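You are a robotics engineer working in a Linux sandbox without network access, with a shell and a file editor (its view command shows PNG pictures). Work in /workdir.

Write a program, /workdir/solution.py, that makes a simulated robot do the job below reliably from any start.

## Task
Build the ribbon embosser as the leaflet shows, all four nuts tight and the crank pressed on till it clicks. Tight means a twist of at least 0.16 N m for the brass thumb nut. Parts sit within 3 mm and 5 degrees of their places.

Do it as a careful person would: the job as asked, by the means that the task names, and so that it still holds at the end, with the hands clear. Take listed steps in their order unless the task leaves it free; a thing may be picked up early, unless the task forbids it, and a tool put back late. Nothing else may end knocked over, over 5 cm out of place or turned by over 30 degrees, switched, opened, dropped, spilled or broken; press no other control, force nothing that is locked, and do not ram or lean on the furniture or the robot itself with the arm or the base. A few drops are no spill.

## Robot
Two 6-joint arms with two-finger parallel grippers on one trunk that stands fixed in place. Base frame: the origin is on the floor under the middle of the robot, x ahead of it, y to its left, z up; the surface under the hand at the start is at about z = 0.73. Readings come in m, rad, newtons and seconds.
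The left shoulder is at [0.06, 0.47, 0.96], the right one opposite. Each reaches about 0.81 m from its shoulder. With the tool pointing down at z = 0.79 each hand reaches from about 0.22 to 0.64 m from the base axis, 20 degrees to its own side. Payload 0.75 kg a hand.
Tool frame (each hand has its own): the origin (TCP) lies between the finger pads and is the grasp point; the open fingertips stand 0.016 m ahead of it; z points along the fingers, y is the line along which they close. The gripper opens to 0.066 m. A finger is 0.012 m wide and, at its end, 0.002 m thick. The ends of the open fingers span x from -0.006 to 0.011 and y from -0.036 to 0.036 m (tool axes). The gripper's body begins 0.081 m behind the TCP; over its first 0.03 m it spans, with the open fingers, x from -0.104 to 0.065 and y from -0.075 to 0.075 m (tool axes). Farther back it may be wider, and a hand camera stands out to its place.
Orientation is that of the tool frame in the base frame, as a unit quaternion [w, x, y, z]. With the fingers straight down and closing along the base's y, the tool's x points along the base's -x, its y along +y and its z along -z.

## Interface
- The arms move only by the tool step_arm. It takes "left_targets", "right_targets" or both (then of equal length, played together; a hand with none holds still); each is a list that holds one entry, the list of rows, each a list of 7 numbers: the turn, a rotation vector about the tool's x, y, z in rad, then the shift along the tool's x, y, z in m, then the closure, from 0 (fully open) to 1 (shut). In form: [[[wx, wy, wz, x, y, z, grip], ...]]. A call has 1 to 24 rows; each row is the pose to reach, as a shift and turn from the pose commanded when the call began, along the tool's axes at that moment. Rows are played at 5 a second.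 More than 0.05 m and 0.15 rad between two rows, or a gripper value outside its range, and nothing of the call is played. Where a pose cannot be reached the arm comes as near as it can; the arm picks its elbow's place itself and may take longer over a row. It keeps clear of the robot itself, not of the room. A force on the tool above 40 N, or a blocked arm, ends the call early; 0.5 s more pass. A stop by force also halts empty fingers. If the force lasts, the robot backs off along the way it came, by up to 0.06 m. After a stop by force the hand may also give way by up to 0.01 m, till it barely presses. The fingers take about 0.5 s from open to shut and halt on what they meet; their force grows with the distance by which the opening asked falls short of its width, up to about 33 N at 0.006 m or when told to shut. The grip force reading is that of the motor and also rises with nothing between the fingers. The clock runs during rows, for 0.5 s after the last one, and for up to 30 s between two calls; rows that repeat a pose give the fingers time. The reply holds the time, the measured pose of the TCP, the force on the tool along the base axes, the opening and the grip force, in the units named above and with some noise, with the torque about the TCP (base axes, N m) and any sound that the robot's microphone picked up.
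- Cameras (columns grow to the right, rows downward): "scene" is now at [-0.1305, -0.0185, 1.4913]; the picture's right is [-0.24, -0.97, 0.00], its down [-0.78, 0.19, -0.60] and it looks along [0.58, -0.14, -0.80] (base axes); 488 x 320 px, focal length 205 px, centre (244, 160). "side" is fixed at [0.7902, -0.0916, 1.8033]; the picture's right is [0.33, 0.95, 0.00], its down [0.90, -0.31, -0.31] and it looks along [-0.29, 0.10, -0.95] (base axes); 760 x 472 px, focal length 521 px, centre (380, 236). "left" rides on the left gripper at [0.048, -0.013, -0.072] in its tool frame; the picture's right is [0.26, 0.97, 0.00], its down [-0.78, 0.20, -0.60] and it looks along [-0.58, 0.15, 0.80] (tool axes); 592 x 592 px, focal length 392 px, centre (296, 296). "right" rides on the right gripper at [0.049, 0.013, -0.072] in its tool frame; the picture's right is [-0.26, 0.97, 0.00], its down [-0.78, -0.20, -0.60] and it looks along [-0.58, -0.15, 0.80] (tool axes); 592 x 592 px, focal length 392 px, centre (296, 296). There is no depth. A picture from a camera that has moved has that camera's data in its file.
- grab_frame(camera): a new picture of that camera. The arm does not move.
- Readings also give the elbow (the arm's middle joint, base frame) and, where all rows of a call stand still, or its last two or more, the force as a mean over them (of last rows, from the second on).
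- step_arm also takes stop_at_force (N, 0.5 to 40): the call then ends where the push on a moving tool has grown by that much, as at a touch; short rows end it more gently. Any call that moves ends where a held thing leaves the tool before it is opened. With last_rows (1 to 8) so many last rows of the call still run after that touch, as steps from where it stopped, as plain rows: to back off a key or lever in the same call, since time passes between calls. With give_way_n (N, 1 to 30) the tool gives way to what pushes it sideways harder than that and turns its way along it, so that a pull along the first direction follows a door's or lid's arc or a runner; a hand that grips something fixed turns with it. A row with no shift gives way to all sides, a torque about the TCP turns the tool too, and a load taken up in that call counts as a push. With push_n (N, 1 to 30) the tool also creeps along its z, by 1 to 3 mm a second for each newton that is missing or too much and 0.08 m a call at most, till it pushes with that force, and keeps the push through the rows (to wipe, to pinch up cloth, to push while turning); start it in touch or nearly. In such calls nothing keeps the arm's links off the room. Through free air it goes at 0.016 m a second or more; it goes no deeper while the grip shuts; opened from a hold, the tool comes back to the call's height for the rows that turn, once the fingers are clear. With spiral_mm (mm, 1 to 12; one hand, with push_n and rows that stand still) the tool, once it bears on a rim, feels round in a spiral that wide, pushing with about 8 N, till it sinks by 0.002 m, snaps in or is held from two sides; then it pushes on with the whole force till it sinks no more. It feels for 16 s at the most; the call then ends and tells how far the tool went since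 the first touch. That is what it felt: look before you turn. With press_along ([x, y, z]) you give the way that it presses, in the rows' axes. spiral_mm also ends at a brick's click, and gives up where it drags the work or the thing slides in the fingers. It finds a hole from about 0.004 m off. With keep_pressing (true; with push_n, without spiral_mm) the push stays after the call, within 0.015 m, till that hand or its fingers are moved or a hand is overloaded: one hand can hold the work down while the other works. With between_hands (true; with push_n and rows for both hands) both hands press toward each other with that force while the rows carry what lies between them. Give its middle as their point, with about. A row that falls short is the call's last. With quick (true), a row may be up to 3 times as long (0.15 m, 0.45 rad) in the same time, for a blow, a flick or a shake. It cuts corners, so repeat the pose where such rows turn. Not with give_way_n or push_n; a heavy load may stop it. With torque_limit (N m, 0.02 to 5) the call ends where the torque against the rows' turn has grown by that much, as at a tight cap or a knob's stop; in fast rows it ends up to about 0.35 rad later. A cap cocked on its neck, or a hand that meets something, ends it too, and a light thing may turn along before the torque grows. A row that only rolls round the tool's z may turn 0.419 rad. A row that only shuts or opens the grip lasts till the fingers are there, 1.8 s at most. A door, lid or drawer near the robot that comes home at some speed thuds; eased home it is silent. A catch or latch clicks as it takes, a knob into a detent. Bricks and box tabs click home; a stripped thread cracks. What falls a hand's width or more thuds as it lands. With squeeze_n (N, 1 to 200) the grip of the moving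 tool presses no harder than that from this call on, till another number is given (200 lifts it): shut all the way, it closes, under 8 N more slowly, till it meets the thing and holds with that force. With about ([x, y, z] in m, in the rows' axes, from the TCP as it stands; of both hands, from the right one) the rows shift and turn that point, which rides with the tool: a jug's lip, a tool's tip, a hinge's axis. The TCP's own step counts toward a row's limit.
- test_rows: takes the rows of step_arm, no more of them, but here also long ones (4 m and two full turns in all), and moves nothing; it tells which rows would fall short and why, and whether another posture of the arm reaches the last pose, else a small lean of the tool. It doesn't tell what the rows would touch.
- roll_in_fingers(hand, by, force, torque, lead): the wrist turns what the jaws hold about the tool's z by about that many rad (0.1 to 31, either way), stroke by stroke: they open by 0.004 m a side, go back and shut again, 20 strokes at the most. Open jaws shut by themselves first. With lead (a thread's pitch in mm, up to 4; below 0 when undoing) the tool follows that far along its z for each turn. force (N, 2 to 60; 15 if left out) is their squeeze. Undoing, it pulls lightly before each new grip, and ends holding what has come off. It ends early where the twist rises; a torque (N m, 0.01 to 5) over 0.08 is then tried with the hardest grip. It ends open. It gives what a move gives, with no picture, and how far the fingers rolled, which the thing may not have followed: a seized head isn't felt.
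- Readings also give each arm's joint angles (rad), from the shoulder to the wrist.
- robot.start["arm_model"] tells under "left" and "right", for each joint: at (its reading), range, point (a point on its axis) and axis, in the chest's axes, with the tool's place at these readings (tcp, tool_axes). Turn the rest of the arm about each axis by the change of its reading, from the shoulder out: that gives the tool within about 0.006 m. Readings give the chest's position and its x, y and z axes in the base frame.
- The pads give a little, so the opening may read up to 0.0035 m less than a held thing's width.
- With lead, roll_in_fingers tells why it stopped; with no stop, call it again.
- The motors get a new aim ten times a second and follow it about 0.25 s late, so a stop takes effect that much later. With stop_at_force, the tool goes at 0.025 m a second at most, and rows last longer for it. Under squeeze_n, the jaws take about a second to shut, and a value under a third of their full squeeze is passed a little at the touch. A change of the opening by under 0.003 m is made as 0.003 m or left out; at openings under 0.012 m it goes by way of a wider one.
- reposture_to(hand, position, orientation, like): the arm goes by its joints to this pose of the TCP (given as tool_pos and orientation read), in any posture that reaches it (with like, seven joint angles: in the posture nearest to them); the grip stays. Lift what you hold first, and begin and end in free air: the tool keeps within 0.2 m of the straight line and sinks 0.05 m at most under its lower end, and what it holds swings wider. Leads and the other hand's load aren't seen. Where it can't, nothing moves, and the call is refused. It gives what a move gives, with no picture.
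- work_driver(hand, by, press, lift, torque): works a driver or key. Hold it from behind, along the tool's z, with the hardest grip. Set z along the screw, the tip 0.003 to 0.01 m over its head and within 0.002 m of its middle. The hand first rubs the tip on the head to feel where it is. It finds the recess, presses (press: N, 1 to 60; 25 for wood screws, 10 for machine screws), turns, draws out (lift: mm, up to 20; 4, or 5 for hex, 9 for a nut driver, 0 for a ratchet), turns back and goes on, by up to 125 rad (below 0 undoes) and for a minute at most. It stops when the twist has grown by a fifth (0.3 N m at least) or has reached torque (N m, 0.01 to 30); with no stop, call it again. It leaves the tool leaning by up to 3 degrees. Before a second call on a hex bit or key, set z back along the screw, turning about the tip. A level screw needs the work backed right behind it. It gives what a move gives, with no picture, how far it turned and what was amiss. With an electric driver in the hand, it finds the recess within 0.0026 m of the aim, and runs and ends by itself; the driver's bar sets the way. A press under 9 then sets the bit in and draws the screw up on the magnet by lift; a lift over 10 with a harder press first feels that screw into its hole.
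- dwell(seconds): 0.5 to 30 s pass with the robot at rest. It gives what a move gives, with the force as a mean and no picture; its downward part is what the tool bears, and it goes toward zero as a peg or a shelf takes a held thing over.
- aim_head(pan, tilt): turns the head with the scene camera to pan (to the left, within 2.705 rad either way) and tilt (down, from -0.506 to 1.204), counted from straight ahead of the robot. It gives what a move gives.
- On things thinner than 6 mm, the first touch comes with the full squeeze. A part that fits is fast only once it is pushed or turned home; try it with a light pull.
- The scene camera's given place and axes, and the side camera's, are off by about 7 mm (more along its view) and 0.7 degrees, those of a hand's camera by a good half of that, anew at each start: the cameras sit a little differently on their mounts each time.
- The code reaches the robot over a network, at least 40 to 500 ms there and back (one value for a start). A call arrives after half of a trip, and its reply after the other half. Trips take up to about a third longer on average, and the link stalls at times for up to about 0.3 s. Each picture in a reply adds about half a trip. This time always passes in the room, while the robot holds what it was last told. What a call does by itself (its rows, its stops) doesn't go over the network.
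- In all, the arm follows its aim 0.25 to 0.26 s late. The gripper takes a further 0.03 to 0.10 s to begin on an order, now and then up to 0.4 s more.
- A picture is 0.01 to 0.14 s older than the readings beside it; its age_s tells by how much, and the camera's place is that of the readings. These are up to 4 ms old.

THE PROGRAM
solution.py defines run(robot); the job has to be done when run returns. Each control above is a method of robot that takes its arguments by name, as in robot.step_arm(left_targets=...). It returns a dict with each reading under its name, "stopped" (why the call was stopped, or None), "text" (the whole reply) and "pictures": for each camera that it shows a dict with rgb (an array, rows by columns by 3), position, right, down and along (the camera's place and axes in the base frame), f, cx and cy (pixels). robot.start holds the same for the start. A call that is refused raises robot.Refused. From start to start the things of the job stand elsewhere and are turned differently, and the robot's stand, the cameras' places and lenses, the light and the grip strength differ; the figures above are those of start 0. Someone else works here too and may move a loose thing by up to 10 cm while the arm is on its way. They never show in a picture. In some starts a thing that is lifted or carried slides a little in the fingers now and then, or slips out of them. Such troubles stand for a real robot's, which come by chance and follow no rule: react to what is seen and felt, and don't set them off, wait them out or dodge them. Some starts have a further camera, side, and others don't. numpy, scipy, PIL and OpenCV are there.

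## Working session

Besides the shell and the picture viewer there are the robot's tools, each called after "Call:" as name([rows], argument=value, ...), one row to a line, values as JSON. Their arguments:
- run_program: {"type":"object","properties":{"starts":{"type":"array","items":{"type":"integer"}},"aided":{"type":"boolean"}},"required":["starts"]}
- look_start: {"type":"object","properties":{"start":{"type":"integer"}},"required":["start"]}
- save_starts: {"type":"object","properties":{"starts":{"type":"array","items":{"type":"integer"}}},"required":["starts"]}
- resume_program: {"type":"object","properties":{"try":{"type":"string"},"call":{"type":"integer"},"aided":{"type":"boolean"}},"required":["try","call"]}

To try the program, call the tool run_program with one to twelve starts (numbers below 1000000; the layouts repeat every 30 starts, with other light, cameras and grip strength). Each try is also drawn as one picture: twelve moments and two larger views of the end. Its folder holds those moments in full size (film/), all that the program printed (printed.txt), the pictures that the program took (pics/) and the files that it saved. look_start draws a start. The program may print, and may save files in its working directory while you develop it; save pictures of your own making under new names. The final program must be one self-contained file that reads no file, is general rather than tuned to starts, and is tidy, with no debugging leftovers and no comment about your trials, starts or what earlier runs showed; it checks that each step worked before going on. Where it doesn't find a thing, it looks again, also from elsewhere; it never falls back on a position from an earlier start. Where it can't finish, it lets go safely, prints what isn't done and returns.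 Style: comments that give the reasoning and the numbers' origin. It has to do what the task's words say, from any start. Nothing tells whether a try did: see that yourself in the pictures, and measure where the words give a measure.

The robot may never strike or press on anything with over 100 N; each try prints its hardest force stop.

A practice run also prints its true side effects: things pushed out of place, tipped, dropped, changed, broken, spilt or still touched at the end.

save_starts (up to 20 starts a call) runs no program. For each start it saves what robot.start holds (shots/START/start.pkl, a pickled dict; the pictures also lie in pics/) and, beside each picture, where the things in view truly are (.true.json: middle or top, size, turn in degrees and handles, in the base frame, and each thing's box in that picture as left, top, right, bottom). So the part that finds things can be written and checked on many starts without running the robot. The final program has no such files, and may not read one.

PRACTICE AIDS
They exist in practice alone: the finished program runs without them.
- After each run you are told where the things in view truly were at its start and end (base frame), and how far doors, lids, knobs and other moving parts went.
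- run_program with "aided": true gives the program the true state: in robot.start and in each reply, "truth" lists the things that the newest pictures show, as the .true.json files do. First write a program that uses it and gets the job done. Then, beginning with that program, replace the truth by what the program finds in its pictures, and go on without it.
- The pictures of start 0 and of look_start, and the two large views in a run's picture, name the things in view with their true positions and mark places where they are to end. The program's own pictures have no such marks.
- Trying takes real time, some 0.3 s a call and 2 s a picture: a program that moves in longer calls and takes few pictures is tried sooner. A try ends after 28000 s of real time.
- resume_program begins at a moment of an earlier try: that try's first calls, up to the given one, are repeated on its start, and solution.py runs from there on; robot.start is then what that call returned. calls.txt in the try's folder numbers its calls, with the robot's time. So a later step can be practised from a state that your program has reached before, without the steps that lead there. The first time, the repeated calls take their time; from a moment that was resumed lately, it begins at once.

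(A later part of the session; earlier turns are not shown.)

```bash
cd /workdir; cat src/h_bench.py src/i_plan.py
```

```text
# ---------------------------------------------------------------- the bench: what is known, and looking

DOWN = pose(axes=np.diag([-1.0, 1.0, -1.0]))       # fingers straight down, the hand camera looking ahead
TABLE_HEIGHT = 0.73                                # from the task's description; the pictures refine it


class Thing:
    def __init__(self, kind, T):
        self.kind, self.pose = kind, T
        self.seat = None                                # once fitted: its pose in the frame
        self.votes, self.views, self.guesses = 0.0, [], []      # what speaks for its being there
        self.setbacks = np.zeros(len(kind.grips))       # by grip: a cost for having failed

    @property
    def middle(self):
        return apply(self.pose, self.kind.middle)


class Bench:
    def __init__(self, robot):
        self.robot = robot
        self.arms = [Arm(robot, side) for side in ("left", "right")]
        self.frame = None
        self.things, self.busy_with = [], None
        self.dice = np.random.default_rng(0)
        self.sightings = []         # of the frame: (arm, joints, its pose in the camera, weights)

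    # ------------------------------------------------------------ moving about

    def placed(self, without=()):
        """The solids of the parts that aren't in a hand, with their poses."""
        return [(t.kind.solid, t.pose if t.seat is None else self.frame @ t.seat) for t in self.things
                if t not in without and not any(arm.held and arm.held[0] is t for arm in self.arms)]

    def relief(self, without=(), moving=None):
        """The obstacles, less some things; for an arm that is to move, the other hand is among them."""
        solids = [(FRAME, self.frame), (SURROUNDINGS, self.frame)] + self.placed(without)
        if moving and not self.is_parked(self.other(moving)):
            solids += self.other(moving).solids()
        return Relief(apply(self.frame, TABLE_TOP * MM * Z)[2], solids)

    @staticmethod
    def sweep(arm):
        """Points on the fingers, as they are and as they are told to be, and on what they hold."""
        if arm.held:
            thing, in_hand = arm.held
            return np.r_[finger_points(arm.width), apply(in_hand, thing.kind.points)]
        return np.r_[finger_points(arm.width), finger_points(arm.opening)]

    @staticmethod
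    def parking(arm):
        """High on its own side, where the other arm never comes."""
        return arm.joints(pose([0.31, 0.46 * arm.sign, 1.03]) @ DOWN)

    def other(self, arm):
        return self.arms[arm is self.arms[0]]

    def is_parked(self, arm):
        return np.abs(arm.q - self.parking(arm)).max() < 0.1

    def park(self, arm):
        if not self.is_parked(arm):
            self.travel(arm, self.parking(arm), alone=False)

    def travel(self, arm, q, alone=True):
        if alone:
            self.park(self.other(arm))
        out, *onward = route(arm, self.relief(moving=None if alone else arm), q, self.sweep(arm))
        if arm.adrift:
            arm.follow(out, free=False)
            arm.reposture(arm.q + arm.lead(arm.q)[0])
            arm.follow(*onward)
        else:
            arm.follow(out, *onward)

    def viewpoint(self, arm, target, distance, elevation, heading, relief):
        """A free posture from which the hand camera sees a point, about as asked.

        heading is the direction of view, counted from that in which the shoulder sees the point.
        """
        toward = target - arm.shoulder[:3, 3]
        bearing = np.arctan2(toward[1], toward[0])
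        swivel, lean, roll, farther = np.array(list(itertools.product(
            np.arange(-3, 4) * 20 * DEG, np.arange(-1, 5) * 15 * DEG, np.arange(-5, 6) * 30 * DEG, (1, 1.25, 1.6)))).T
        tools = spins(2, bearing + swivel) @ spins(1, -lean) @ DOWN @ spins(2, roll)
        cameras = tools @ arm.mount
        sight = cameras[:, :3, :3] @ unit(np.array([0, -0.2, 1]))       # just above the fingertips
        eyes = target - sight * (distance * farther)[:, None]
        tools[:, :3, 3] = eyes - cameras[:, :3, 3]
        q = arm.joints(tools)
        askew = np.angle(np.exp(1j * (np.arctan2(sight[:, 1], sight[:, 0]) - bearing - heading)))
        cost = (strain(q) + np.abs(np.arcsin(-sight[:, 2]) - elevation) / (20 * DEG) + 3 * (farther - 1)
                + np.abs(askew) * np.cos(elevation) / (20 * DEG) + 0.1 * np.abs(q - arm.q).sum(1))
        points = self.sweep(arm)
        for k in np.argsort(cost)[:min(300, np.isfinite(cost).sum())]:
            ray = np.linspace(target - 0.04 * sight[k], eyes[k], 80)
            if relief.clear(tools[k], points, 2) and (ray[:, 2] > relief.at(ray)).all():
                return q[k]
        raise Trouble("the %s hand has no place to look from" % arm.side)

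    def look_at(self, arm, target, distance, elevation, heading=0.0, alone=True):
        arm.opening = FULL_OPENING
        self.travel(arm, self.viewpoint(arm, target, distance, elevation, heading, self.relief(moving=None if alone else arm)), alone)
        return arm.look()

    # ------------------------------------------------------------ the frame, and calibration

    def spot_frame(self):
        """Sets the frame roughly: it is the largest teal patch within reach that the head sees."""
        for pan, tilt in ((0, 0.9), (0.4, 0.9), (-0.4, 0.9), (0, 0.6)):
            self.robot.aim_head(pan=pan, tilt=tilt)
            view = View(self.robot.grab_frame(camera="scene")["pictures"]["scene"])
            r, g, b = np.moveaxis(cv2.blur(view.rgb, (3, 3)) + 5, 2, 0)
            teal = (np.minimum(g, b) > 1.35 * r) & (np.abs(np.log(b / g)) < 0.22)
            _, _, stats, centres = cv2.connectedComponentsWithStats(teal.astype(np.uint8))
            places = view.on_level(centres, TABLE_HEIGHT + 0.04)
            areas = stats[:, 4] * (np.linalg.norm(places - view.camera[:3, 3], axis=1) / view.f) ** 2
            areas[0] = 0
            areas[(np.abs(places[:, :2] - [0.5, 0]) > [0.25, 0.45]).any(1)] = 0
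            if areas.max() > 0.008:         # half of its base plate
                self.frame = pose([*places[areas.argmax(), :2], TABLE_HEIGHT - TABLE_TOP * MM])
                return
        raise Trouble("the frame is nowhere to be seen")

    def mount_camera(self, arm):
        """Finds where the camera sits on the hand, from the fingers at three openings."""
        prior = spread(np.eye(4), np.array([3, 3, 5.5]) * MM, 0.5 * DEG)
        usual, error, good = inv(from_twist(np.array(CAMERA_MOUNTS[arm.side]))), np.eye(4), 0
        for opening in (FULL_OPENING, 40 * MM, 14 * MM, FULL_OPENING, 50 * MM, 28 * MM):
            arm.grip(opening)
            view = arm.look()
            view.camera, view.free = np.eye(4), np.ones_like(view.free)
            solid = Solid.joined([(fingers(arm.width), usual)])
            fit = find(view, solid, error, prior, slack=6, worth=2000)
            if fit.score < 0.55:            # far off: try again from where that has led
                fit = find(view, solid, fit.pose, prior, slack=6, worth=2000)
            if fit.score > 0.48:
                error, prior, good = fit.pose, fit.information / (1 if good else 20), good + 1
                arm.mount = inv(error @ usual)
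            if good == 3:
                return
        raise Trouble("the %s hand's camera doesn't make out the fingers" % arm.side)

    def in_the_way(self, arm):
        """What hides parts of the frame from a hand's camera."""
        built = [(t.kind.solid, self.frame @ t.seat) for t in self.things if t.seat is not None]
        return built + arm.solids()[2:] + ([] if self.is_parked(self.other(arm)) else self.other(arm).solids()[1:])

    def frame_as_seen(self, arm, view, place):
        """The frame's pose as a picture has it, which takes out what error the calibration leaves near that place."""
        middle = pose(place)
        prior = spread(self.frame @ middle, np.array([1.5, 1.5, 0.6]) * MM, 0.1 * DEG)
        fit = find(view, Solid.joined([(FRAME, inv(middle))]), self.frame @ middle, prior, self.in_the_way(arm), slack=3)
        return fit.pose @ inv(middle) if fit.score > 0.3 and fit.count > 100 else self.frame

    def sight_frame(self, arm, view, shift=2.5 * MM, angle=0.6 * DEG, guesses=None):
        """Notes the frame's pose in a picture, for calibrating. False if it isn't made out."""
        guesses = [self.frame] if guesses is None else guesses
        prior = spread(self.frame, shift, angle)
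        if len(guesses) > 1:
            guesses = sorted(guesses, key=lambda T: -scan(view, FRAME, T, prior, slack=8, draws=4000)[0])[:3]
        fit = max((find(view, FRAME, T, prior, self.in_the_way(arm), worth=200) for T in guesses), key=lambda fit: fit.score)
        if fit.score < 0.4 or fit.count < 120:
            return False
        # Beside the fit's own error, encoder steps and play put the hand 0.5 mm and 0.12 degrees off.
        hand = inv(fit.pose) @ arm.pose
        carry = np.block([[hand[:3, :3], np.zeros((3, 3))], [np.cross(hand[:3, 3], hand[:3, :3].T).T, hand[:3, :3]]])
        noise = np.linalg.inv(fit.information) + (carry * np.repeat([0.12 * DEG, 0.5 * MM], 3) ** 2) @ carry.T
        self.sightings.append((arm, view.q, inv(view.camera) @ fit.pose, np.linalg.inv(np.linalg.cholesky(noise))))
        return True

    def calibrate(self):
        """Fits the arms' errors and the frame's pose to all sightings of the frame.

        The sizes expected of the errors: a degree or so in the arm's joints and several in the
        wrist's; the frame stands level on the mat.
        """
        level = pose([*self.frame[:2, 3], TABLE_HEIGHT - TABLE_TOP * MM])
        sizes = np.r_[np.tile(np.r_[np.array([1.2, 0.8, 0.8, 3, 2, 5, 0.3, 0.3, 0.3]) * DEG, [0.6 * MM] * 3], 2),
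                      0.1 * DEG, 0.1 * DEG, 1.0, 0.05, 0.05, 2 * MM]

        def residuals(x):
            parts, errors = [x], x * sizes
            for k, arm in enumerate(self.arms):
                own = [s[1:] for s in self.sightings if s[0] is arm]
                if own:
                    q, seen, weights = (np.array(column) for column in zip(*own))
                    off = inv(level @ from_twist(errors[24:])) @ arm.tool(q, errors[12 * k:12 * k + 12]) @ arm.mount @ seen
                    twists = np.c_[Rotation.from_matrix(off[:, :3, :3]).as_rotvec(), off[:, :3, 3]]
                    parts.append((weights @ twists[..., None]).ravel())
            return np.concatenate(parts)

        start = np.r_[self.arms[0].errors, self.arms[1].errors, to_twist(inv(level) @ self.frame)] / sizes
        errors = least_squares(residuals, start, loss="soft_l1", f_scale=2.5, ftol=1e-4).x * sizes
        self.arms[0].errors, self.arms[1].errors = errors[:12], errors[12:24]
        self.frame = level @ from_twist(errors[24:])

    def get_bearings(self, arm):
        """Calibrates one arm on the frame.

        The first looks are taken with the fingers about upright: then the large error in the
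        wrist's roll only turns and shifts the frame on the table, which a search can cover.
        """
        seen = 0
        for distance, elevation, heading in ((0.36, 63, 0), (0.3, 63, 25), (0.3, 45, -30), (0.2, 35, 30), (0.27, 80, 0),
                                             (0.36, 50, 15), (0.3, 55, -15), (0.25, 45, 0)):
            view = self.look_at(arm, apply(self.frame, 0.08 * Z), distance, elevation * DEG, heading * DEG)
            if seen:
                found = self.sight_frame(arm, view, (8 if seen < 3 else 3) * MM, (1.5 if seen < 3 else 0.8) * DEG)
            else:
                self.mount_camera(arm)
                arm.grip(FULL_OPENING)
                found = self.sight_frame(arm, arm.look(), np.array([20, 20, 4]) * MM, np.array([0.7, 0.7, 2]) * DEG,
                                         self.frame @ spins(2, np.arange(-90, 90, 5) * DEG))
            if found:
                seen += 1
                self.calibrate()
            if seen == 5:
                return
        raise Trouble("the %s hand's camera doesn't make out the frame" % arm.side)

    def get_ready(self):
        for arm in self.arms:
            arm.reposture(self.parking(arm))
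        self.spot_frame()
        for arm in self.arms:
            self.get_bearings(arm)


# ---------------------------------------------------------------- choosing arms and grips
# Most seats can only be reached with the hand leaning, and some parts lie on their sides or beyond
# the reach of the arm that has to fit them. So a part may be set down on the way and gripped anew.

APPROACH = 55 * MM          # the empty hand comes and goes along its fingers, from this far
GAPS = (20 * MM, 13 * MM, 7 * MM)   # how much wider than a part the fingers open, where there is room
STOPOVER_COST = 2.0


class Station:
    """A pose at which a part is taken or left; way leads from there into free air."""

    def __init__(self, T, way, cost=0.0, drop=0.0):
        self.pose, self.way, self.cost, self.drop = T, way, cost, drop


def reach_costs(arm, grips, station):
    """For each grip: how hard it is for the arm to work at a station; infinite if it can't."""
    tools = station.pose @ grips
    costs = np.full(tools.shape[:-2], np.inf)
    wrists = tools[..., :3, 3] - HAND * tools[..., :3, 2]
    hopeful = (tools[..., 2, 2] < -0.1) & (np.linalg.norm(wrists - arm.shoulder[:3, 3], axis=-1) < 0.61)
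    tools = tools[hopeful]
    q = arm.joints(np.array([tools, tools @ pose(-APPROACH * Z), pose(station.way) @ tools]))
    smooth = np.abs(q - q[0]).max((0, 2)) < 0.9
    # An upright hand is the surest, and a leaning one sees more with its camera on top.
    costs[hopeful] = (np.where(smooth, strain(q).max(0), np.inf) + 0.8 * (1 + tools[:, 2, 2])
                      + 0.15 * np.maximum(-tools[:, 2, 0], 0))
    return costs


def approach(tools):
    return tools[..., None, :, :] @ np.array([pose(-back * Z) for back in APPROACH * np.linspace(0, 1, 7) ** 1.5])


def squeeze_costs(relief, tools, width, station):
    """For each tool pose: a cost for little room round the hand at a station, infinite for none.

    The fingers' inner faces need no margin, for the part between them guides them.
    """
    loaded = np.array([pose(share * station.way) for share in np.linspace(0, 1, 8) ** 1.5]) @ tools[:, None]
    costs = 0.3 * (relief.room(approach(tools), finger_points(min(width + GAPS[1], FULL_OPENING)), 0).min(1) < 0)
    for path, opening in ((approach(tools), width + GAPS[2]), (loaded, width + 3 * MM)):
        points = finger_points(opening)
        room = relief.room(path, points, 0).min(1)
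        costs += np.where((room > 0) & (relief.room(path, BODY_POINTS, 1).min(1) > 0), 0, np.inf)
        costs += 0.15 * np.clip(1 - room / (3 * MM), 0, 1) + 0.2 * (relief.room(path, BODY_POINTS, 2).min(1) < 0)
        costs += 0.25 * (relief.room(path, points[points[:, 2] < 5 * MM], 1).min(1) < 0)
    return costs


def lift_off(kind, T, cost=0.0):
    return Station(T, (10 * MM + 0.15 * kind.radius) * Z, cost)


def stopovers(frame, relief, thing, count=150):
    """Free places for a part to rest, upright or as it lies, chiefly between the two arms.

    They are on the mat's near half, for the far one has the cradles of the rollers and tables.
    """
    kind = thing.kind
    x, y, yaw = np.array(list(itertools.product(range(MAT[0] + 25, -55, 15), range(MAT[2] + 25, MAT[3] - 20, 20),
                                                np.arange(0, 360, 15) * DEG))).T
    poses = spins(2, yaw)
    poses[:, :3, 3] = np.c_[x, y, np.full(len(x), MAT_TOP)] * MM
    poses = frame @ poses
    order = np.argsort(np.abs(poses[:, 1, 3]) + poses[:, 0, 3] / 2 + 0.2 * np.random.default_rng(0).random(len(x)))
    lying = np.argmax([(kind.symmetries[:, :3, :3] @ rest[2, :3] @ thing.pose[2, :3]).max() for rest in kind.rests])
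    stops, level = [], apply(frame, MAT_TOP * MM * Z)[2]
    for rest in {0, lying}:
        places = poses[order[:4000]] @ kind.rests[rest]
        points = apply(places, kind.points)
        free = (np.abs(relief.at(points) - level) < 2 * MM) & (relief.at(points, relief.grown[2]) < level + 14 * MM)
        stops += [lift_off(kind, T, 1.0 * (rest > 0)) for T in places[free.all(1)][:count // (3 if rest else 1)]]
    return stops


def plan(arms, relief, thing, goals, stops=(), direct=True):
    """The cheapest chain of moves that takes a thing to one of the goals, by a stop unless it may go direct.

    Returns its cost and its first move: (arm, grip's number, symmetry's number, where to). Room is
    costly to check, so it is only checked for chains that would otherwise be the best.
    """
    kind = thing.kind
    stations = [lift_off(kind, thing.pose), *stops, *goals]
    first_goal = 1 + len(stops)
    first_reach = len(stations) if direct else first_goal
    variants = np.array([[reach_costs(arm, kind.grips, station) for arm in arms] for station in stations], np.float32)
    costs = variants.min(-1) + (kind.grip_costs + thing.setbacks) / 2        # by station, arm and grip
    costs[first_goal:, :, ~kind.firm] = np.inf
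    fees, checked = np.array([station.cost for station in stations]), {}
    while True:
        to_go = np.array([np.inf] * first_goal + [0] * len(goals))
        for _ in range(3):
            arrive = costs + (to_go + fees)[:, None, None]
            arrive[0] = np.inf
            leave = (costs[:first_goal] + arrive.min(0)).reshape(first_goal, -1)
            leave[0] = (costs[0] + arrive[:first_reach].min(0)).ravel()
            to_go[:first_goal] = leave.min(1) + STOPOVER_COST
        if not np.isfinite(to_go[0]):
            return np.inf, None
        chain, here = [], 0
        while here < first_goal:
            a, g = np.unravel_index(leave[here].argmin(), costs.shape[1:])
            chain += [(here, a, g), (int(arrive[:None if here else first_reach, a, g].argmin()), a, g)]
            here = chain[-1][0]
        unchecked = [key for key in chain if key not in checked]
        if not unchecked:
            _, a, g = chain[0]
            return to_go[0] - STOPOVER_COST, (arms[a], g, checked[chain[0]], stations[chain[1][0]])
        for key in unchecked:
            station, g, own = stations[key[0]], key[2], variants[key]
            possible = np.isfinite(own)
            before = own.min()
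            own[possible] += squeeze_costs(relief, station.pose @ kind.grips[g, possible], kind.widths[g], station)
            checked[key] = own.argmin()
            costs[key] += own.min() - before


def destination(arm, relief, stations):
    """The best of the stations for what the arm holds, as it holds it: (station, the part's pose there)."""
    thing, in_hand = arm.held
    grips = thing.kind.symmetries @ inv(in_hand)
    costs = np.array([reach_costs(arm, grips, station) + station.cost for station in stations])
    best = np.inf, None, None
    for k in np.argsort(costs, axis=None):
        station, symmetry = stations[k // len(grips)], k % len(grips)
        if costs.flat[k] >= best[0]:
            break
        cost = costs.flat[k] + squeeze_costs(relief, station.pose @ grips[[symmetry]], arm.width, station)[0]
        if cost < best[0]:
            best = cost, station, station.pose @ thing.kind.symmetries[symmetry]
    return best[1:]


def widest_opening(relief, tool, width):
    """How far the fingers may open round a part of that width."""
    for gap in GAPS:
        opening = min(width + gap, FULL_OPENING)
        if relief.room(approach(tool), finger_points(opening), 0).min() > 1 * MM:
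            break
    return opening
```

```bash
cd /workdir; cat src/k_handling.py src/l_seats.py src/m_nuts.py src/n_crank.py src/z_run.py
```

```text
# ---------------------------------------------------------------- taking and leaving parts

class Handler(Surveyor):
    def refit(self, view, thing, shift, angle):
        """Corrects the pose of a lying thing from a close picture."""
        prior = lying_prior(self.frame, thing.kind, thing.pose, shift, angle)
        fit = find(view, thing.kind.solid, thing.pose, prior, self.neighbours(thing))
        if fit.score < 0.27:
            raise Trouble("the %s is no longer where it was" % thing.kind.name)
        thing.pose = fit.pose

    def check_hold(self, arm, view):
        """Corrects the held part's pose in the hand.

        It may have slid, or swung round the closing line; a swing is hard to see from some sides,
        so it is believed only if it fits clearly better.
        """
        thing, in_hand = arm.held
        solid, tips = Solid.joined([(thing.kind.solid, pose(-TIP) @ in_hand)]), arm.pose @ pose(TIP)
        thing.pose = arm.pose @ in_hand
        fits = [find(view, solid, tips, spread(np.eye(4), np.array(shift) * MM, np.array(angle) * DEG), self.neighbours(thing))
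                for shift, angle in (((1.5, 0.4, 1.5), 0.4), ((3, 0.6, 3), (2, 8, 1.5)))]
        fit = fits[1] if fits[1].score > 1.15 * fits[0].score else fits[0]
        if fit.score < 0.27 or arm.width < EMPTY:
            raise Trouble("the %s isn't seen in the fingers" % thing.kind.name)
        thing.pose = fit.pose @ pose(-TIP) @ in_hand
        arm.held = thing, inv(arm.pose) @ thing.pose

    def take(self, arm, thing, number, symmetry):
        kind = thing.kind
        grip, width = kind.grips[number, symmetry], kind.widths[number]
        thing.setbacks[number] += 0.3
        self.park(self.other(arm))
        arm.opening = widest_opening(self.relief([thing]), thing.pose @ grip, width)
        self.travel(arm, arm.joints(thing.pose @ grip @ pose(-APPROACH * Z)))
        for back, shift, angle in ((25 * MM, 4 * MM, 6 * DEG), (10 * MM, 1.5 * MM, 2 * DEG)):
            self.refit(arm.look(), thing, shift, angle)
            arm.follow((arm.line(thing.pose @ grip @ pose(-back * Z)), SLOW))
        arm.reach(thing.pose @ grip)
        # Shutting centres the part between the fingers and turns it parallel to them.
        off = to_twist(inv(arm.pose) @ thing.pose @ grip) * [1, 1, 0, 1, 0, 1]
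        arm.held, arm.taken_at = (thing, from_twist(off) @ inv(grip)), arm.pose
        arm.grip(0)
        if not max(width - 5 * MM, EMPTY) < arm.width < width + 2.5 * MM:
            raise Trouble("the fingers didn't shut on the %s as they should" % kind.name)
        arm.follow((arm.line(pose(lift_off(kind, thing.pose).way) @ arm.pose), GENTLE * 1.5), free=False)
        self.check_hold(arm, arm.look())

    def bring(self, arm, T, step=GENTLE * 1.5, free=True):
        """Moves the held part straight to a pose. Returns what is still missing to there."""
        arm.follow((arm.line(T @ inv(arm.held[1])), step), free=free)
        return T[:3, 3] - (arm.pose @ arm.held[1])[:3, 3]

    def let_go(self, arm):
        thing, in_hand = arm.held
        thing.pose = arm.pose @ in_hand
        arm.grip(widest_opening(self.relief(), arm.pose, arm.width + 1 * MM))
        arm.held = None
        arm.draw_back()

    def set_down(self, arm, T):
        thing = arm.held[0]
        self.check_hold(arm, arm.look())
        self.bring(arm, pose(5 * MM * Z) @ T)
        self.bring(arm, pose(-2 * MM * Z) @ T, GENTLE, free=False)
        self.let_go(arm)
        thing.pose, thing.setbacks = T, 0 * thing.setbacks

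    def put_back(self, arm):
        """Returns what the hand holds to where it was taken, a place that is sure to suit the grip."""
        thing = arm.held[0]
        if apart(arm.pose, arm.taken_at)[0] > 30 * MM:
            self.travel(arm, arm.joints(pose(lift_off(thing.kind, thing.pose).way) @ arm.taken_at))
        arm.follow((arm.line(arm.taken_at), GENTLE), free=False)
        self.let_go(arm)

    def choose(self, kind, goals):
        """The loose part of a kind that is easiest to bring to one of the goals, and the first move for it."""
        plans = []
        for detours in (False, True):
            for thing in self.loose(kind):
                # One that leans on the mat's edge sits askew in the fingers, so it is laid flat first.
                relief, direct = self.relief([thing]), not at_edge(self.frame, kind, thing.pose)
                stops = stopovers(self.frame, relief, thing) if detours else ()
                cost, move = plan(self.arms, relief, thing, goals, stops, direct)
                if move is not None:
                    plans.append((cost, thing, *move))
            if plans and min(p[0] for p in plans) < STOPOVER_COST + 0.5:
                break
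        if not plans:
            raise Trouble("no %s is to be had" % kind.name)
        return min(plans, key=lambda p: p[0])[1:]

    def fetch(self, kind, goals):
        """Brings a part before one of the goals: (the arm that holds it, that goal, its pose there)."""
        for _ in range(5):
            thing, arm, number, symmetry, station = self.choose(kind, goals)
            self.busy_with = thing
            self.take(arm, thing, number, symmetry)
            station, T = destination(arm, self.relief(), goals if station in goals else [station])
            if station is None:
                raise Trouble("the %s sits too far askew in the fingers" % kind.name)
            self.travel(arm, arm.joints(pose(station.way) @ T @ inv(arm.held[1])))
            if station in goals:
                return arm, station, T
            self.set_down(arm, T)
        raise Trouble("the %s gets no nearer to its seat" % kind.name)

    def recover(self):
        """After a mishap: empties the hands, and finds the part again."""
        thing = self.busy_with
        place = None if thing is None else thing.middle
        for arm in self.arms:
            if arm.held and arm.width < EMPTY:
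                place, arm.held = arm.pose[:3, 3], None
                self.things.remove(thing)
            elif arm.held:
                self.put_back(arm)
                place = thing.middle
            self.park(arm)
        if thing is not None:
            thing.votes, self.busy_with = 0, None
        self.survey(place)


# ---------------------------------------------------------------- seating parts

HOVER = 14 * MM         # a part is lined up this far short of its seat's mouth
POKES = np.array([(0, 0), (0, 0), (1, 0), (-1, 0), (0, 0), (0, 1), (0, -1), (1, 1), (-1, -1), (1, -1), (-1, 1),
                  (2, 0), (-2, 0), (0, 2), (0, -2), (0, 0)]) * 1.2 * MM


class Seat:
    """Where a part belongs in the frame.

    It comes in along -axis and meets the mouth depth mm before it is home. Where the fingers can't
    follow it so far, it is let go one of the drops short of home, or turned: see releases, which
    are (drop in mm, turn, cost).
    """

    def __init__(self, kind, name, place, depth, drops=(0,), releases=(), axis=Z, axes=None):
        self.kind, self.name, self.pose = kind, name, pose(np.array(place) * MM, axes)
        self.depth, self.axis = depth * MM, axis
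        self.releases = [*((drop, np.eye(4), drop / 25) for drop in drops), *releases]

    def stations(self, frame):
        axis = frame[:3, :3] @ self.axis
        return [Station(pose(drop * MM * axis) @ frame @ self.pose @ twist, (self.depth + HOVER - drop * MM) * axis, cost, drop * MM)
                for drop, twist, cost in self.releases]


def table_tilts(outward):
    """The far socket is at the end of the arms' reach. A foot that enters 7 mm has play enough to
    lean by these angles, which gives the fingers room beside the posts, and rights itself as it drops."""
    return [(6.5, turn(x * DEG * X) @ turn(outward * y * DEG * Y), 0.2 + (abs(x) + y) / 30)
            for x, y in ((0, 5), (-7, 6), (7, 6), (-12, 6), (12, 6), (-16, 6), (16, 6))]


SIDES = (("left", POST_Y), ("right", -POST_Y))
SEATS = [*(Seat(WHITE, side + " white bearing", (0, y, SLOT_FLOOR), 83, (0, 10, 20)) for side, y in SIDES),
         Seat(PLAIN, "black roller", (0, 0, 38.5), 74, (0, 3)),
         *(Seat(BLACK, side + " black bearing", (0, y, 38.8), 69, (0, 8, 16)) for side, y in SIDES),
         Seat(BRASS, "brass roller", (0, 0, 72.4), 40, (0, 3)),
         *(Seat(BLUE, side + " blue bearing", (0, y, 72.8), 35, (0, 5, 10, 16)) for side, y in SIDES),
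         *(Seat(SPRING, side + " spring", (0, y, 87), 21) for side, y in SIDES),
         *(Seat(BAR, side + " bridge bar", (0, y, POST_TOP), 23.3, (0, 6)) for side, y in SIDES),
         *(Seat(NUT, "%s %s nut" % (end, side), (x, y, 118.2), 12.9, (5,)) for side, y in SIDES
           for end, x in (("far", STUD_X), ("near", -STUD_X))),
         *(Seat(TRAY, end + " feed table", (i * SOCKET_X, 0, BASE_TOP), 13.4, (0, 4), table_tilts(i))
           for end, i in (("far", 1), ("near", -1))),
         Seat(CRANK, "crank", (0, -98.4, 72.4), 18.3, (), [(0, turn(-a * DEG * Y), a / 200) for a in range(0, 181, 10)],
              -Y, turn(90 * DEG * Y)[:3, :3])]


class Fitter(Handler):
    """In these methods home is the part's pose in the frame, and heights count from there along the seat's axis."""

    def line_up(self, arm, seat, home, height):
        """Brings the held part to that height, and returns the frame as seen from there."""
        view = arm.look()
        self.check_hold(arm, view)
        frame = self.frame_as_seen(arm, view, seat.pose[:3, 3] + seat.depth * seat.axis)
        self.bring(arm, frame @ pose(height * seat.axis) @ home)
        return frame

    def enter(self, arm, seat, home, end):
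        """Gets the held part into the mouth of its seat. Returns the frame as seen from there.

        A part that lands on the rim stops the soft arm short, and is tried again a little aside.
        """
        across = np.array([X, np.cross(seat.axis, X)])
        deep = max(seat.depth - 9 * MM, end - 1 * MM)
        for attempt, aside in enumerate(POKES):
            if attempt % 4 == 0:
                self.line_up(arm, seat, home, seat.depth + 8 * MM)
                frame = self.line_up(arm, seat, home, seat.depth + 4 * MM)
            axis, start = frame[:3, :3] @ seat.axis, frame @ pose(aside @ across)
            self.bring(arm, start @ pose((seat.depth + 2 * MM) * seat.axis) @ home, GENTLE, free=False)
            miss = self.bring(arm, start @ pose(deep * seat.axis) @ home, GENTLE, free=False)
            if deep - miss @ axis < seat.depth - 3.5 * MM:
                return frame
            self.bring(arm, start @ pose((seat.depth + (HOVER if attempt % 4 == 3 else 7 * MM)) * seat.axis) @ home, free=False)
        raise Trouble("the %s doesn't go in" % seat.name)

    def insert(self, arm, seat, home, drop):
        """Slides the held part into its seat, till it is drop short of home."""
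        end = drop if drop else -2 * MM
        frame = self.enter(arm, seat, home, end)
        for height in [*np.arange(seat.depth - 28 * MM, end + 5 * MM, -20 * MM), end]:
            self.bring(arm, frame @ pose(height * seat.axis) @ home, GENTLE, free=False)

    def push_home(self, arm, seat, home):
        """Pushes the held part onto a tight peg, harder step by step, till it is home."""
        self.line_up(arm, seat, home, seat.depth + 6 * MM)
        frame = self.line_up(arm, seat, home, seat.depth)
        axis, goal = frame[:3, :3] @ seat.axis, frame @ home @ inv(arm.held[1])
        self.bring(arm, frame @ pose(9 * MM * seat.axis) @ home, GENTLE, free=False)
        for force in (4, 8, 11, 14, 17, 20, 23, 26):
            height = (arm.pose[:3, 3] - goal[:3, 3]) @ axis
            if height < -0.7 * MM:
                break
            arm.press(pose(height * axis) @ goal, -force * axis)
        arm.press(arm.pose, 0 * axis)

    def sight_in_seat(self, arm, view, thing, seat, home, highest):
        """The fit of a part somewhere on its way into a seat; its pose is given in the frame."""
        frame = self.frame_as_seen(arm, view, seat.pose[:3, 3])
        others = self.neighbours(thing, frame)
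        fit = max((find(view, thing.kind.solid, T, spread(T, 1.5 * MM, 2 * DEG), others)
                   for T in (frame @ pose(height * seat.axis) @ home for height in np.arange(0, highest + 1 * MM, 4 * MM))),
                  key=lambda fit: (fit.score - 0.2) * np.sqrt(fit.count))
        fit.pose = inv(frame) @ fit.pose
        return fit

    def confirm(self, arm, thing, seat, home, drop):
        """Makes sure by sight that a part that was let go is home."""
        thing.pose = self.frame @ home
        for heading in (None, 0, 0.7, -0.7):
            view = arm.look() if heading is None else self.look_at(arm, thing.middle, 0.15, 45 * DEG, heading)
            fit = self.sight_in_seat(arm, view, thing, seat, home, drop + 8 * MM)
            off = apply(fit.pose, thing.kind.middle) - apply(home, thing.kind.middle)
            if fit.score > 0.35 and fit.count > 60 and abs(off @ seat.axis) < 2 * MM and np.linalg.norm(off) < 3 * MM:
                thing.seat = home
                return
        raise Trouble("the %s isn't seen in its seat" % seat.name)


# ---------------------------------------------------------------- the nuts
# Few studs can be reached with the hand upright, so the whole hand swings round the stud, stroke
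# by stroke, leaning as much as it must.

PITCH = 1 * MM
TIGHT = 0.22            # N m: well over the 0.16 asked for, and just under what makes the fingers slip
STROKE_OPENING = 36 * MM
STROKE_GRIPS = [grip for grip, *_ in pinches((0, 0, 8.5), Y, 25, -Z, range(0, 61, 10), 2.5)]


def best_stroke(arms, relief, place):
    """The arm, and its tool poses every 5 degrees, for the best clockwise stroke round a nut at that place."""
    options, points = [], finger_points(STROKE_OPENING)
    for arm, grip in itertools.product(arms, STROKE_GRIPS):
        tools = place @ spins(2, -np.arange(0, 500, 5) * DEG) @ grip
        q = arm.joints(tools)
        pace = np.abs(np.diff(q, axis=0, prepend=q[:1])).max(1) / (5 * DEG)         # of the fastest joint
        costs = np.maximum(strain(q), strain(arm.joints(pose(7 * MM * Z) @ tools))) + 0.1 * pace
        costs[(pace > 3) | ~relief.clear(tools, points, 0)] = np.inf
        ends = strain(arm.joints(tools @ pose(-APPROACH * Z))) < np.inf
        for steps in (28, 24, 20, 16, 12, 8):           # 140 degrees fill the rows of one call
            total = np.lib.stride_tricks.sliding_window_view(costs, steps + 1).mean(1) + np.where(ends[:-steps] & ends[steps:], 0, np.inf)
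            k = total.argmin()
            options.append((total[k] + 20 / steps + 0.8 * (1 + grip[2, 2]), arm, tools[k:k + steps + 1]))
    cost, arm, tools = min(options, key=lambda option: option[0])
    if not np.isfinite(cost):
        raise Trouble("neither hand can turn that nut")
    return arm, tools


class NutRunner(Fitter):
    def gauge(self, arm, thing, seat, height):
        """Sees how high a nut that is on its stud, at about that height, stands over the bar."""
        view = arm.look()
        frame = self.frame_as_seen(arm, view, seat.pose[:3, 3])
        guess = frame @ pose(height * Z) @ seat.pose
        fit = find(view, NUT.solid, guess, spread(guess, np.array([0.5, 0.5, 2]) * MM, 0.5 * DEG), self.neighbours(thing, frame))
        if fit.score < 0.25:
            raise Trouble("the %s isn't seen on its stud" % seat.name)
        return (inv(frame @ seat.pose) @ fit.pose)[2, 3], fit.pose[:3, 3] - (self.frame @ seat.pose)[:3, 3]

    def screw_down(self, thing, seat):
        """Turns a nut down from the start of the thread till it has twice stopped the hand on the bar."""
        thing.seat, height, stops = seat.pose, 6.5 * MM, 0
        arm, tools = best_stroke(self.arms, self.relief([thing]), self.frame @ seat.pose)
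        descent = PITCH * (len(tools) - 1) * 5 / 360
        for _ in range(12):
            if apart(arm.pose, tools[0])[0] > 20 * MM or arm.adrift:
                self.park(self.other(arm))
                arm.opening = STROKE_OPENING
                self.travel(arm, arm.joints(pose(height * Z) @ tools[0] @ pose(-APPROACH * Z)))
                arm.follow((arm.line(pose(height * Z) @ tools[0] @ pose(-15 * MM * Z)), SLOW))
            height, shift = self.gauge(arm, thing, seat, height)
            if stops >= 2 and height < 1.5 * MM:
                return
            stops *= height < 1.5 * MM
            arm.reach(pose(shift) @ tools[0])
            try:
                for _ in range(6):
                    arm.opening = 0
                    arm.follow((arm.joints(pose(shift - 1.5 * MM * Z) @ tools), 3 * SLOW), free=False, wait=1,
                               torque_limit=TIGHT if height < 2.5 * MM else 2 * TIGHT)
                    sunk = min(descent, max(height, 0))
                    height, shift, stops = height - sunk, shift - sunk * Z, 0
                    arm.opening = STROKE_OPENING
                    arm.follow((arm.joints(pose(shift) @ tools[::-1]), 3 * SLOW), wait=1)
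            except Stopped:
                stops += 1
                arm.grip(STROKE_OPENING)
                arm.draw_back()
        raise Trouble("the %s doesn't get tight" % seat.name)


# ---------------------------------------------------------------- the crank

class Cranker(NutRunner):
    def poking_pose(self, arm, point, direction):
        """The pose in which an arm's shut fingertips best push on a point."""
        heading, lean, roll = np.array(list(itertools.product(range(0, 360, 10), range(0, 81, 10), range(0, 360, 30)))).T * DEG
        tools = spins(2, heading) @ spins(1, -lean) @ DOWN @ spins(2, roll)
        tools[:, :3, 3] = point - tools[:, :3, :3] @ TIP
        q = arm.joints(np.array([tools, tools @ pose(-APPROACH * Z), pose(15 * MM * direction) @ tools]))
        # Pushing along the fingers, or else across their narrow side, keeps the touch near their middle.
        costs = (strain(q).max(0) + 3 * (1 - tools[:, :3, 2] @ direction) + np.abs(tools[:, :3, 0] @ direction)
                 + 0.15 * np.maximum(-tools[:, 2, 0], 0) + np.where(np.abs(q - q[0]).max((0, 2)) < 0.9, 0, np.inf))
        relief = self.relief()
        for k in np.argsort(costs)[:np.isfinite(costs).sum()]:
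            path = pose(-8 * MM * direction) @ approach(tools[k])
            if relief.clear(path, finger_points(0), 0).all() and relief.room(path, BODY_POINTS, 2).min() > 0:
                return tools[k]
        raise Trouble("the %s hand has no room to push" % arm.side)


# ---------------------------------------------------------------- the job

class Builder(Cranker):
    def fill(self, seat):
        arm, station, T = self.fetch(seat.kind, seat.stations(self.frame))
        thing, home = arm.held[0], pose(-station.drop * seat.axis) @ inv(self.frame) @ T
        try:
            if seat.kind is SPRING:
                self.push_home(arm, seat, home)
            else:
                self.insert(arm, seat, home, station.drop)
        except Trouble:
            if arm.width > EMPTY:
                self.bring(arm, pose(station.way) @ T, free=False)
            raise
        self.let_go(arm)
        if seat.kind is NUT:
            self.screw_down(thing, seat)
        else:
            self.confirm(arm, thing, seat, seat.kind.nearest(seat.pose, home), station.drop)
        self.busy_with = None
```

```bash
cd /workdir; cat src/j_survey.py
```

```text
# ---------------------------------------------------------------- finding the loose parts

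# Places to look at, in the frame's coordinates: the mat and a hand's width beside it, less frame and leaflet.
CELLS = np.array([(x, y, 0) for x in range(MAT[0], 200, 20) for y in range(MAT[2] - 100, MAT[3] + 101, 20)
                  if (abs(x) > 75 or abs(y) > 90) and (x < 145 or abs(y) > 215)]) * MM


def well_seen(view, cameras, points, blocked):
    """Which points cameras like this view's see steeply, from near, and well inside the unblocked picture."""
    margin = cv2.distanceTransform(np.pad(1 - blocked[1:-1, 1:-1], 1).astype(np.uint8), cv2.DIST_L2, 3)
    rays = points - cameras[:, None, :3, 3]
    p, distance = rays @ cameras[:, :3, :3], np.linalg.norm(rays, axis=-1)
    return ((sample(margin, view.project(p)) * p[..., 2] / view.f > 22 * MM) & (distance < 0.38)
            & (-rays[..., 2] > np.sin(48 * DEG) * distance))


def ground(points):
    """The height of the mat or the table under points; all in the frame's coordinates."""
    x, y = points[..., 0] / MM, points[..., 1] / MM
    return np.where((x > MAT[0] - 5) & (y > MAT[2]) & (y < MAT[3]), MAT_TOP, TABLE_TOP) * MM


def at_edge(frame, kind, T):
    """Whether a part there may lean on a side edge of the mat."""
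    return -4 * MM < abs(apply(inv(frame) @ T, kind.middle)[1]) - MAT[3] * MM < kind.radius + 4 * MM


def lying_prior(frame, kind, T, shift, angle):
    """How far a lying part may be from a pose: it keeps its tilt unless it leans on the mat's edge."""
    edge = at_edge(frame, kind, T)
    return spread(T, np.array([1, 1, 1 if edge else 0.5]) * shift, np.array([1 if edge else 0.08, 0.3 if edge else 0.08, 1]) * angle,
                  frame[:3, :3])


def paints(view, frame):
    """Masks of the kit's colours.

    They are told by the logarithms of a pixel's colour over the mat's, which light and colour cast
    leave alone. In red over green and green over blue the table reads (0.17, 0.24), brass
    (0.25, 0.8), blue (-0.25, -0.45) and red (1, 0); black is at least 0.65 darker than the mat.
    """
    logs = np.log(cv2.blur(view.rgb, (3, 3)) + 4)
    uv = view.pixel(apply(frame, CELLS[np.abs(CELLS[:, 1]) < (MAT[3] - 15) * MM]))
    uv = uv[sample(view.free, uv) > 0.99]
    logs -= np.median(sample(logs, uv), 0) if len(uv) > 8 else np.median(logs[view.free > 0], 0)
    light, red, yellow = logs[..., 1], logs[..., 0] - logs[..., 1], logs[..., 1] - logs[..., 2]
    grey = (np.abs(red) < 0.11) & (np.abs(yellow) < 0.15)
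    return {"pale": grey & (light > -0.7), "black": grey & (light < -0.62), "red": red > 0.6,
            "blue": (yellow < -0.22) & (red < -0.1), "brass": (yellow > 0.55) & (red < 0.5),
            "teal": (red < -0.3) & (yellow > -0.15)}


class Search:
    """Finds the loose parts in a picture: those with a telling colour first, then the pale ones."""

    def __init__(self, view, frame, fixed, known):
        self.view, self.frame, self.fixed, self.found = view, frame, fixed, []
        self.paints, self.open = paints(view, frame), view.free > 0
        for solid, T in fixed:
            self.rule_out(solid, T)
        self.in_sight = self.open.astype(np.float32)
        for thing in known:         # what is plainly still there needn't be searched for
            if self.sight(thing.kind, thing.pose) > 0.9 and not at_edge(frame, thing.kind, thing.pose):
                fit = self.fitted(thing.kind, thing.pose)
                if fit.merit > 2.2:
                    self.accept([fit])
        v, u = np.indices(view.free.shape, np.float32)
        places = apply(inv(frame), view.on_level(np.stack([u, v], -1), frame[2, 3]))[..., :2] / MM
        x, y = places[..., 0], np.abs(places[..., 1])
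        self.area = (x > MAT[0] - 12) & (x < 230) & (y < MAT[3] + 130) & ((x < 143) | (y > 218))
        for paint, kinds in (("red", [SPRING]), ("blue", [BLUE]), ("teal", [CRANK]), ("brass", [BRASS, NUT]), ("black", [PLAIN, BLACK])):
            self.explain(self.paints[paint], kinds)
        # A pale part shows by edges that no colour accounts for, or by being grey beside the mat.
        pale = cv2.erode(self.paints["pale"].astype(np.uint8), np.ones((7, 7))) > 0
        slope = np.linalg.norm(np.r_["-1", view.dx, view.dy], axis=2)
        sharp = slope - cv2.morphologyEx(slope, cv2.MORPH_OPEN, np.ones((7, 7)))        # unlike a shadow's rim
        edges = (sharp > 3.5 * view.grain) & (np.abs(y - MAT[3]) > 7)
        self.explain(pale & (edges | (y > MAT[3] + 7)), [TRAY, BAR, WHITE], gaps=11)
        view.edge_maps.clear()

    def rule_out(self, solid, T):
        self.open &= cv2.dilate(self.view.cover(solid, T), np.ones((7, 7))) == 0

    def accept(self, fits):
        """Takes the first of the fits for true, and those of its kind that come near it for its rivals."""
        best = fits[0]
        best.rivals = [fit.pose for fit in fits[:4] if fit.kind is best.kind and fit.score > 0.75 * best.score]
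        self.found.append(best)
        self.rule_out(best.kind.solid, best.pose)

    def sight(self, kind, T):
        """The share of a part there that is in the picture and not behind the fingers or the frame."""
        return sample(self.in_sight, self.view.pixel(apply(T, kind.points))).mean()

    def explain(self, signs, kinds, gaps=5):
        """Fits parts of these kinds to the patches of a mask, the densest first, till none is left."""
        signs = signs & self.area
        for _ in range(14):
            patches = cv2.morphologyEx((signs & self.open).astype(np.uint8), cv2.MORPH_CLOSE, np.ones((gaps, gaps)))
            seed = cv2.minMaxLoc(cv2.blur(patches.astype(np.float32), (31, 31)) * patches)[3]
            scale = self.view.f * MM / apply(inv(self.view.camera), self.view.on_level(seed, self.frame[2, 3]))[2]
            labels = cv2.connectedComponents(patches & cv2.circle(np.zeros_like(patches), seed, int(abs(60 * scale)), 1, -1))[1]
            patch = (labels == labels[seed[::-1]]) & (labels > 0)
            area = patch.sum() / scale ** 2         # in square mm
            if area < 50:
                return
            centre = np.argwhere(patch).mean(0)[::-1]
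            fits = sorted((fit for kind in kinds if area > min(0.25 * kind.least_area, 250)
                           for fit in self.candidates(kind, patch, centre, scale)), key=lambda fit: -fit.merit)
            before = (patch & self.open).sum()
            if fits and fits[0].merit > 0.3:
                self.accept(fits)
            if (patch & self.open).sum() > 0.95 * before:
                signs &= ~patch

    def laid(self, kind, axes, pixel, tilted):
        """The pose of a part so turned, in the frame's axes, that rests with its middle at a pixel."""
        T, height = self.frame @ pose(axes=axes), kind.radius / 2
        for _ in range(3):
            T[:3, 3] = self.view.on_level(pixel, self.frame[2, 3] + height) - T[:3, :3] @ kind.middle
            points = apply(inv(self.frame) @ T, np.r_[kind.middle[None], kind.solid.corners, kind.solid.points[::3]])
            height += ((ground(points) if tilted else ground(points[0])) - points[:, 2]).max()
        return T

    def candidates(self, kind, patch, centre, scale):
        """Fits from the best few of all ways to lie, each shifted over the patch."""
        view, maps = self.view, self.view.edge_map(4)
        grow = 2 * int(scale * (28 if kind is TRAY else 20 if kind is CRANK else 9)) + 1       # how far its middle may be from a patch
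        spots = np.argwhere(cv2.dilate(patch.astype(np.uint8), np.ones((grow, grow)))[::3, ::3])[:, ::-1] * 3
        place = apply(inv(self.frame), view.on_level(centre, self.frame[2, 3]))
        tilts = (0, 15, 27) if abs(abs(place[1]) - (MAT[3] + 12) * MM) < 35 * MM and kind.radius < 40 * MM else (0,)
        steps = int(np.ceil(kind.radius / MM * scale * 30 * DEG / 7))       # seven pixels apart at the rim
        ways = []
        for tilt, axes in itertools.product(tilts, kind.lyings):
            lean = turn(-np.sign(place[1]) * tilt * DEG * X)[:3, :3]
            T = self.laid(kind, lean @ axes, centre, tilt)
            points, tangents = view.edges(kind.solid, T, pitch=max(3, kind.radius / (8 * MM)))
            if len(points) < 15:
                continue
            best = 0.0, None, None
            for yaw in ((np.arange(steps) + 0.5) / steps - 0.5) * 30 * DEG:
                turned_axes = lean @ turn(yaw * Z)[:3, :3] @ axes
                U = pose(apply(T, kind.middle), self.frame[:3, :3] @ turned_axes) @ pose(-kind.middle)
                uv = view.pixel(apply(U, points))
                way = view.pixel(apply(U, points + tangents * 0.1 * MM)) - uv
                direction = np.round(np.arctan2(way[:, 0], -way[:, 1]) * 8 / np.pi).astype(np.int32) % 8
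                u, v = (np.clip((uv[:, k] - centre[k]).round().astype(np.int32) + spots[:, k, None].astype(np.int32), 0, size - 1)
                        for k, size in ((0, maps.shape[2]), (1, maps.shape[1])))
                merit = maps.take((direction * maps.shape[1] + v) * maps.shape[2] + u).sum(1) / (len(points) + 15)
                if merit.max() > best[0]:
                    best = merit.max(), turned_axes, spots[merit.argmax()]
            if best[0]:
                ways.append((*best, tilt))
        for _, axes, spot, tilt in sorted(ways, key=lambda way: -way[0])[:3 + 2 * len(tilts)]:
            yield self.fitted(kind, self.laid(kind, axes, spot.astype(float), tilt))

    def fitted(self, kind, T):
        """A fit with its merit, which is positive if enough edges agree that are its own, and the colour too."""
        view = self.view
        fit = Fit([view], kind.solid, T, lying_prior(self.frame, kind, T, 3 * MM, 6 * DEG), self.fixed, reach=5, pitch=2.5, worth=60)
        covered = (view.cover(kind.solid, fit.pose) > 0) & (self.in_sight > 0)
        rim = cv2.erode(covered.astype(np.uint8), np.ones((3, 3))) != covered
        colour = (covered & ~rim & self.paints[kind.paint] & self.open).sum() / max(1, (covered & ~rim).sum())
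        own = (rim & self.open).sum() / max(1, rim.sum())
        fit.kind, fit.sight = kind, self.sight(kind, fit.pose)
        x, y, _ = apply(inv(self.frame) @ fit.pose, kind.middle) / MM
        agreement = (fit.score + fit.weakest) / 2 * min(1, colour / kind.painted) * min(1, own / 0.92)
        fit.merit = (agreement - (0.36 if kind.paint == "pale" else 0.26)) * np.sqrt(fit.count) * (fit.sight > 0.4 and (x < 150 or abs(y) > 208))
        return fit


class Surveyor(Bench):
    def overlook(self, arm, need):
        """Takes the picture that shows most of the cells in need of a look, and lessens their need.

        Returns None where little is to be gained.
        """
        cells, view = apply(self.frame, CELLS), arm.last_view
        swivel, lean, roll, height = self.dice.uniform([-1, 0, -2.5, 0.17], [1, 0.7, 2.5, 0.23], (2500, 4)).T
        places = cells[self.dice.choice(len(cells), len(roll), p=need / need.sum())] + np.outer(height, Z)
        toward = places - arm.shoulder[:3, 3]
        tools = spins(2, np.arctan2(toward[:, 1], toward[:, 0]) + swivel) @ spins(1, -lean) @ DOWN @ spins(2, roll)
        tools[:, :3, 3] = places - np.c_[((tools @ arm.mount)[:, :2, 2] * height[:, None]), np.zeros(len(roll))]
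        q = arm.joints(tools)
        good = (strain(q) < 0.7) & self.relief().clear(tools, finger_points(FULL_OPENING)[::4], 2)
        if not good.any():
            return None
        q, cameras = q[good], tools[good] @ arm.mount
        gain = well_seen(view, cameras, cells, view.cover(fingers(FULL_OPENING), view.hand[1])) @ need
        best = np.argmax(gain * (1 - 0.03 * np.abs(q - arm.q).sum(1)))
        if gain[best] < 12:
            return None
        arm.opening = FULL_OPENING
        self.travel(arm, q[best])
        view = arm.look()
        need[well_seen(view, view.camera[None], cells, np.maximum(1 - view.free, view.cover(FRAME, self.frame)))[0]] *= 0.1
        return view

    def loose(self, kind=None):
        return [t for t in self.things if t.seat is None and kind in (None, t.kind)
                and not any(arm.held and arm.held[0] is t for arm in self.arms)]

    def take_in(self, view):
        """Lets a picture vote on which parts lie where."""
        fixed = [(FRAME, self.frame)] + self.placed(self.loose())
        search, confirmed = Search(view, self.frame, fixed, self.loose()), []
        for fit in search.found:
            middle = apply(fit.pose, fit.kind.middle)
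            same = [t for t in self.loose(fit.kind) if np.linalg.norm(t.middle - middle) < max(14 * MM, 0.5 * fit.kind.radius)]
            confirmed += same
            if fit.sight > 0.75:
                thing = same[0] if same else Thing(fit.kind, fit.pose)
                if not same:
                    self.things.append(thing)
                    confirmed.append(thing)
                if fit.merit > max((merit for merit, _ in thing.guesses), default=0):
                    thing.pose = fit.pose
                thing.votes += fit.merit
                thing.guesses += [(fit.merit * 0.8 ** k, T) for k, T in enumerate(fit.rivals)]
        for thing in self.loose():
            sight = search.sight(thing.kind, thing.pose) * (np.linalg.norm(thing.middle - view.camera[:3, 3]) < 0.4)
            if sight > 0.7:
                thing.views.append(view.cut_out(apply(thing.pose, thing.kind.points)))
            if sight > 0.95 and thing not in confirmed:
                thing.votes -= 1.5

    def neighbours(self, thing, frame=None):
        """What may hide a part of this thing; shifted along with the frame if that is seen elsewhere."""
        near = [(solid, T) for solid, T in self.placed([thing]) + [(FRAME, self.frame)]
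                if np.linalg.norm(apply(T, solid.corners).mean(0) - thing.middle) < 0.14]
        return near if frame is None else [(solid, frame @ inv(self.frame) @ T) for solid, T in near]

    def take_stock(self):
        """Keeps as many of each kind as the kit has, and gives each the pose that suits all its pictures best."""
        for kind in KINDS:
            wanted = kind.count - sum(t.kind is kind for t in self.things) + len(self.loose(kind))
            ranked = sorted(self.loose(kind), key=lambda t: -t.votes)
            self.things = [t for t in self.things if t not in ranked or (t in ranked[:wanted] and t.votes > 1)]
        for thing in self.loose():
            if thing.guesses and thing.views:
                kind, guesses = thing.kind, []
                for _, T in sorted(thing.guesses, key=lambda guess: -guess[0]):
                    if all(apart(kind.nearest(T, U), U)[1] > 9 * DEG for U in guesses):
                        guesses.append(T)
                fits = [Fit(thing.views[-5:], kind.solid, T, lying_prior(self.frame, kind, T, 4 * MM, 10 * DEG),
                            self.neighbours(thing), reach=7, worth=60) for T in guesses[:6]]
                thing.pose = max(fits, key=lambda fit: fit.score).pose

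    def survey(self, near=None):
        """Looks round a place, or else over the whole bench, until every part of the kit is accounted for."""
        for thing in self.loose():
            thing.votes = min(thing.votes, 3)
        for attempt in range(3):
            wanted = np.ones(len(CELLS), bool)
            if near is not None and attempt == 0:
                wanted = np.linalg.norm((apply(self.frame, CELLS) - near)[:, :2], axis=1) < 0.13
            for arm in sorted(self.arms, key=self.is_parked):
                need = np.where(wanted & (CELLS[:, 1] * arm.sign > -0.01), 1, 1e-6)
                for _ in range(7):
                    view = self.overlook(arm, need)
                    if view is None:
                        break
                    self.take_in(view)
                # How a part leans on the mat's edge shows only when it is seen from a second side.
                for thing in self.loose():
                    if thing.guesses and thing.votes > 1 and at_edge(self.frame, thing.kind, thing.pose) and thing.middle[1] * arm.sign > 0:
                        with contextlib.suppress(Trouble):
                            self.take_in(self.look_at(arm, thing.middle, 0.17, 45 * DEG, self.dice.uniform(-0.5, 0.5)))
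            self.take_stock()
            if len(self.things) == sum(kind.count for kind in KINDS):
                break
        for thing in self.things:
            thing.views, thing.guesses = [], []
```

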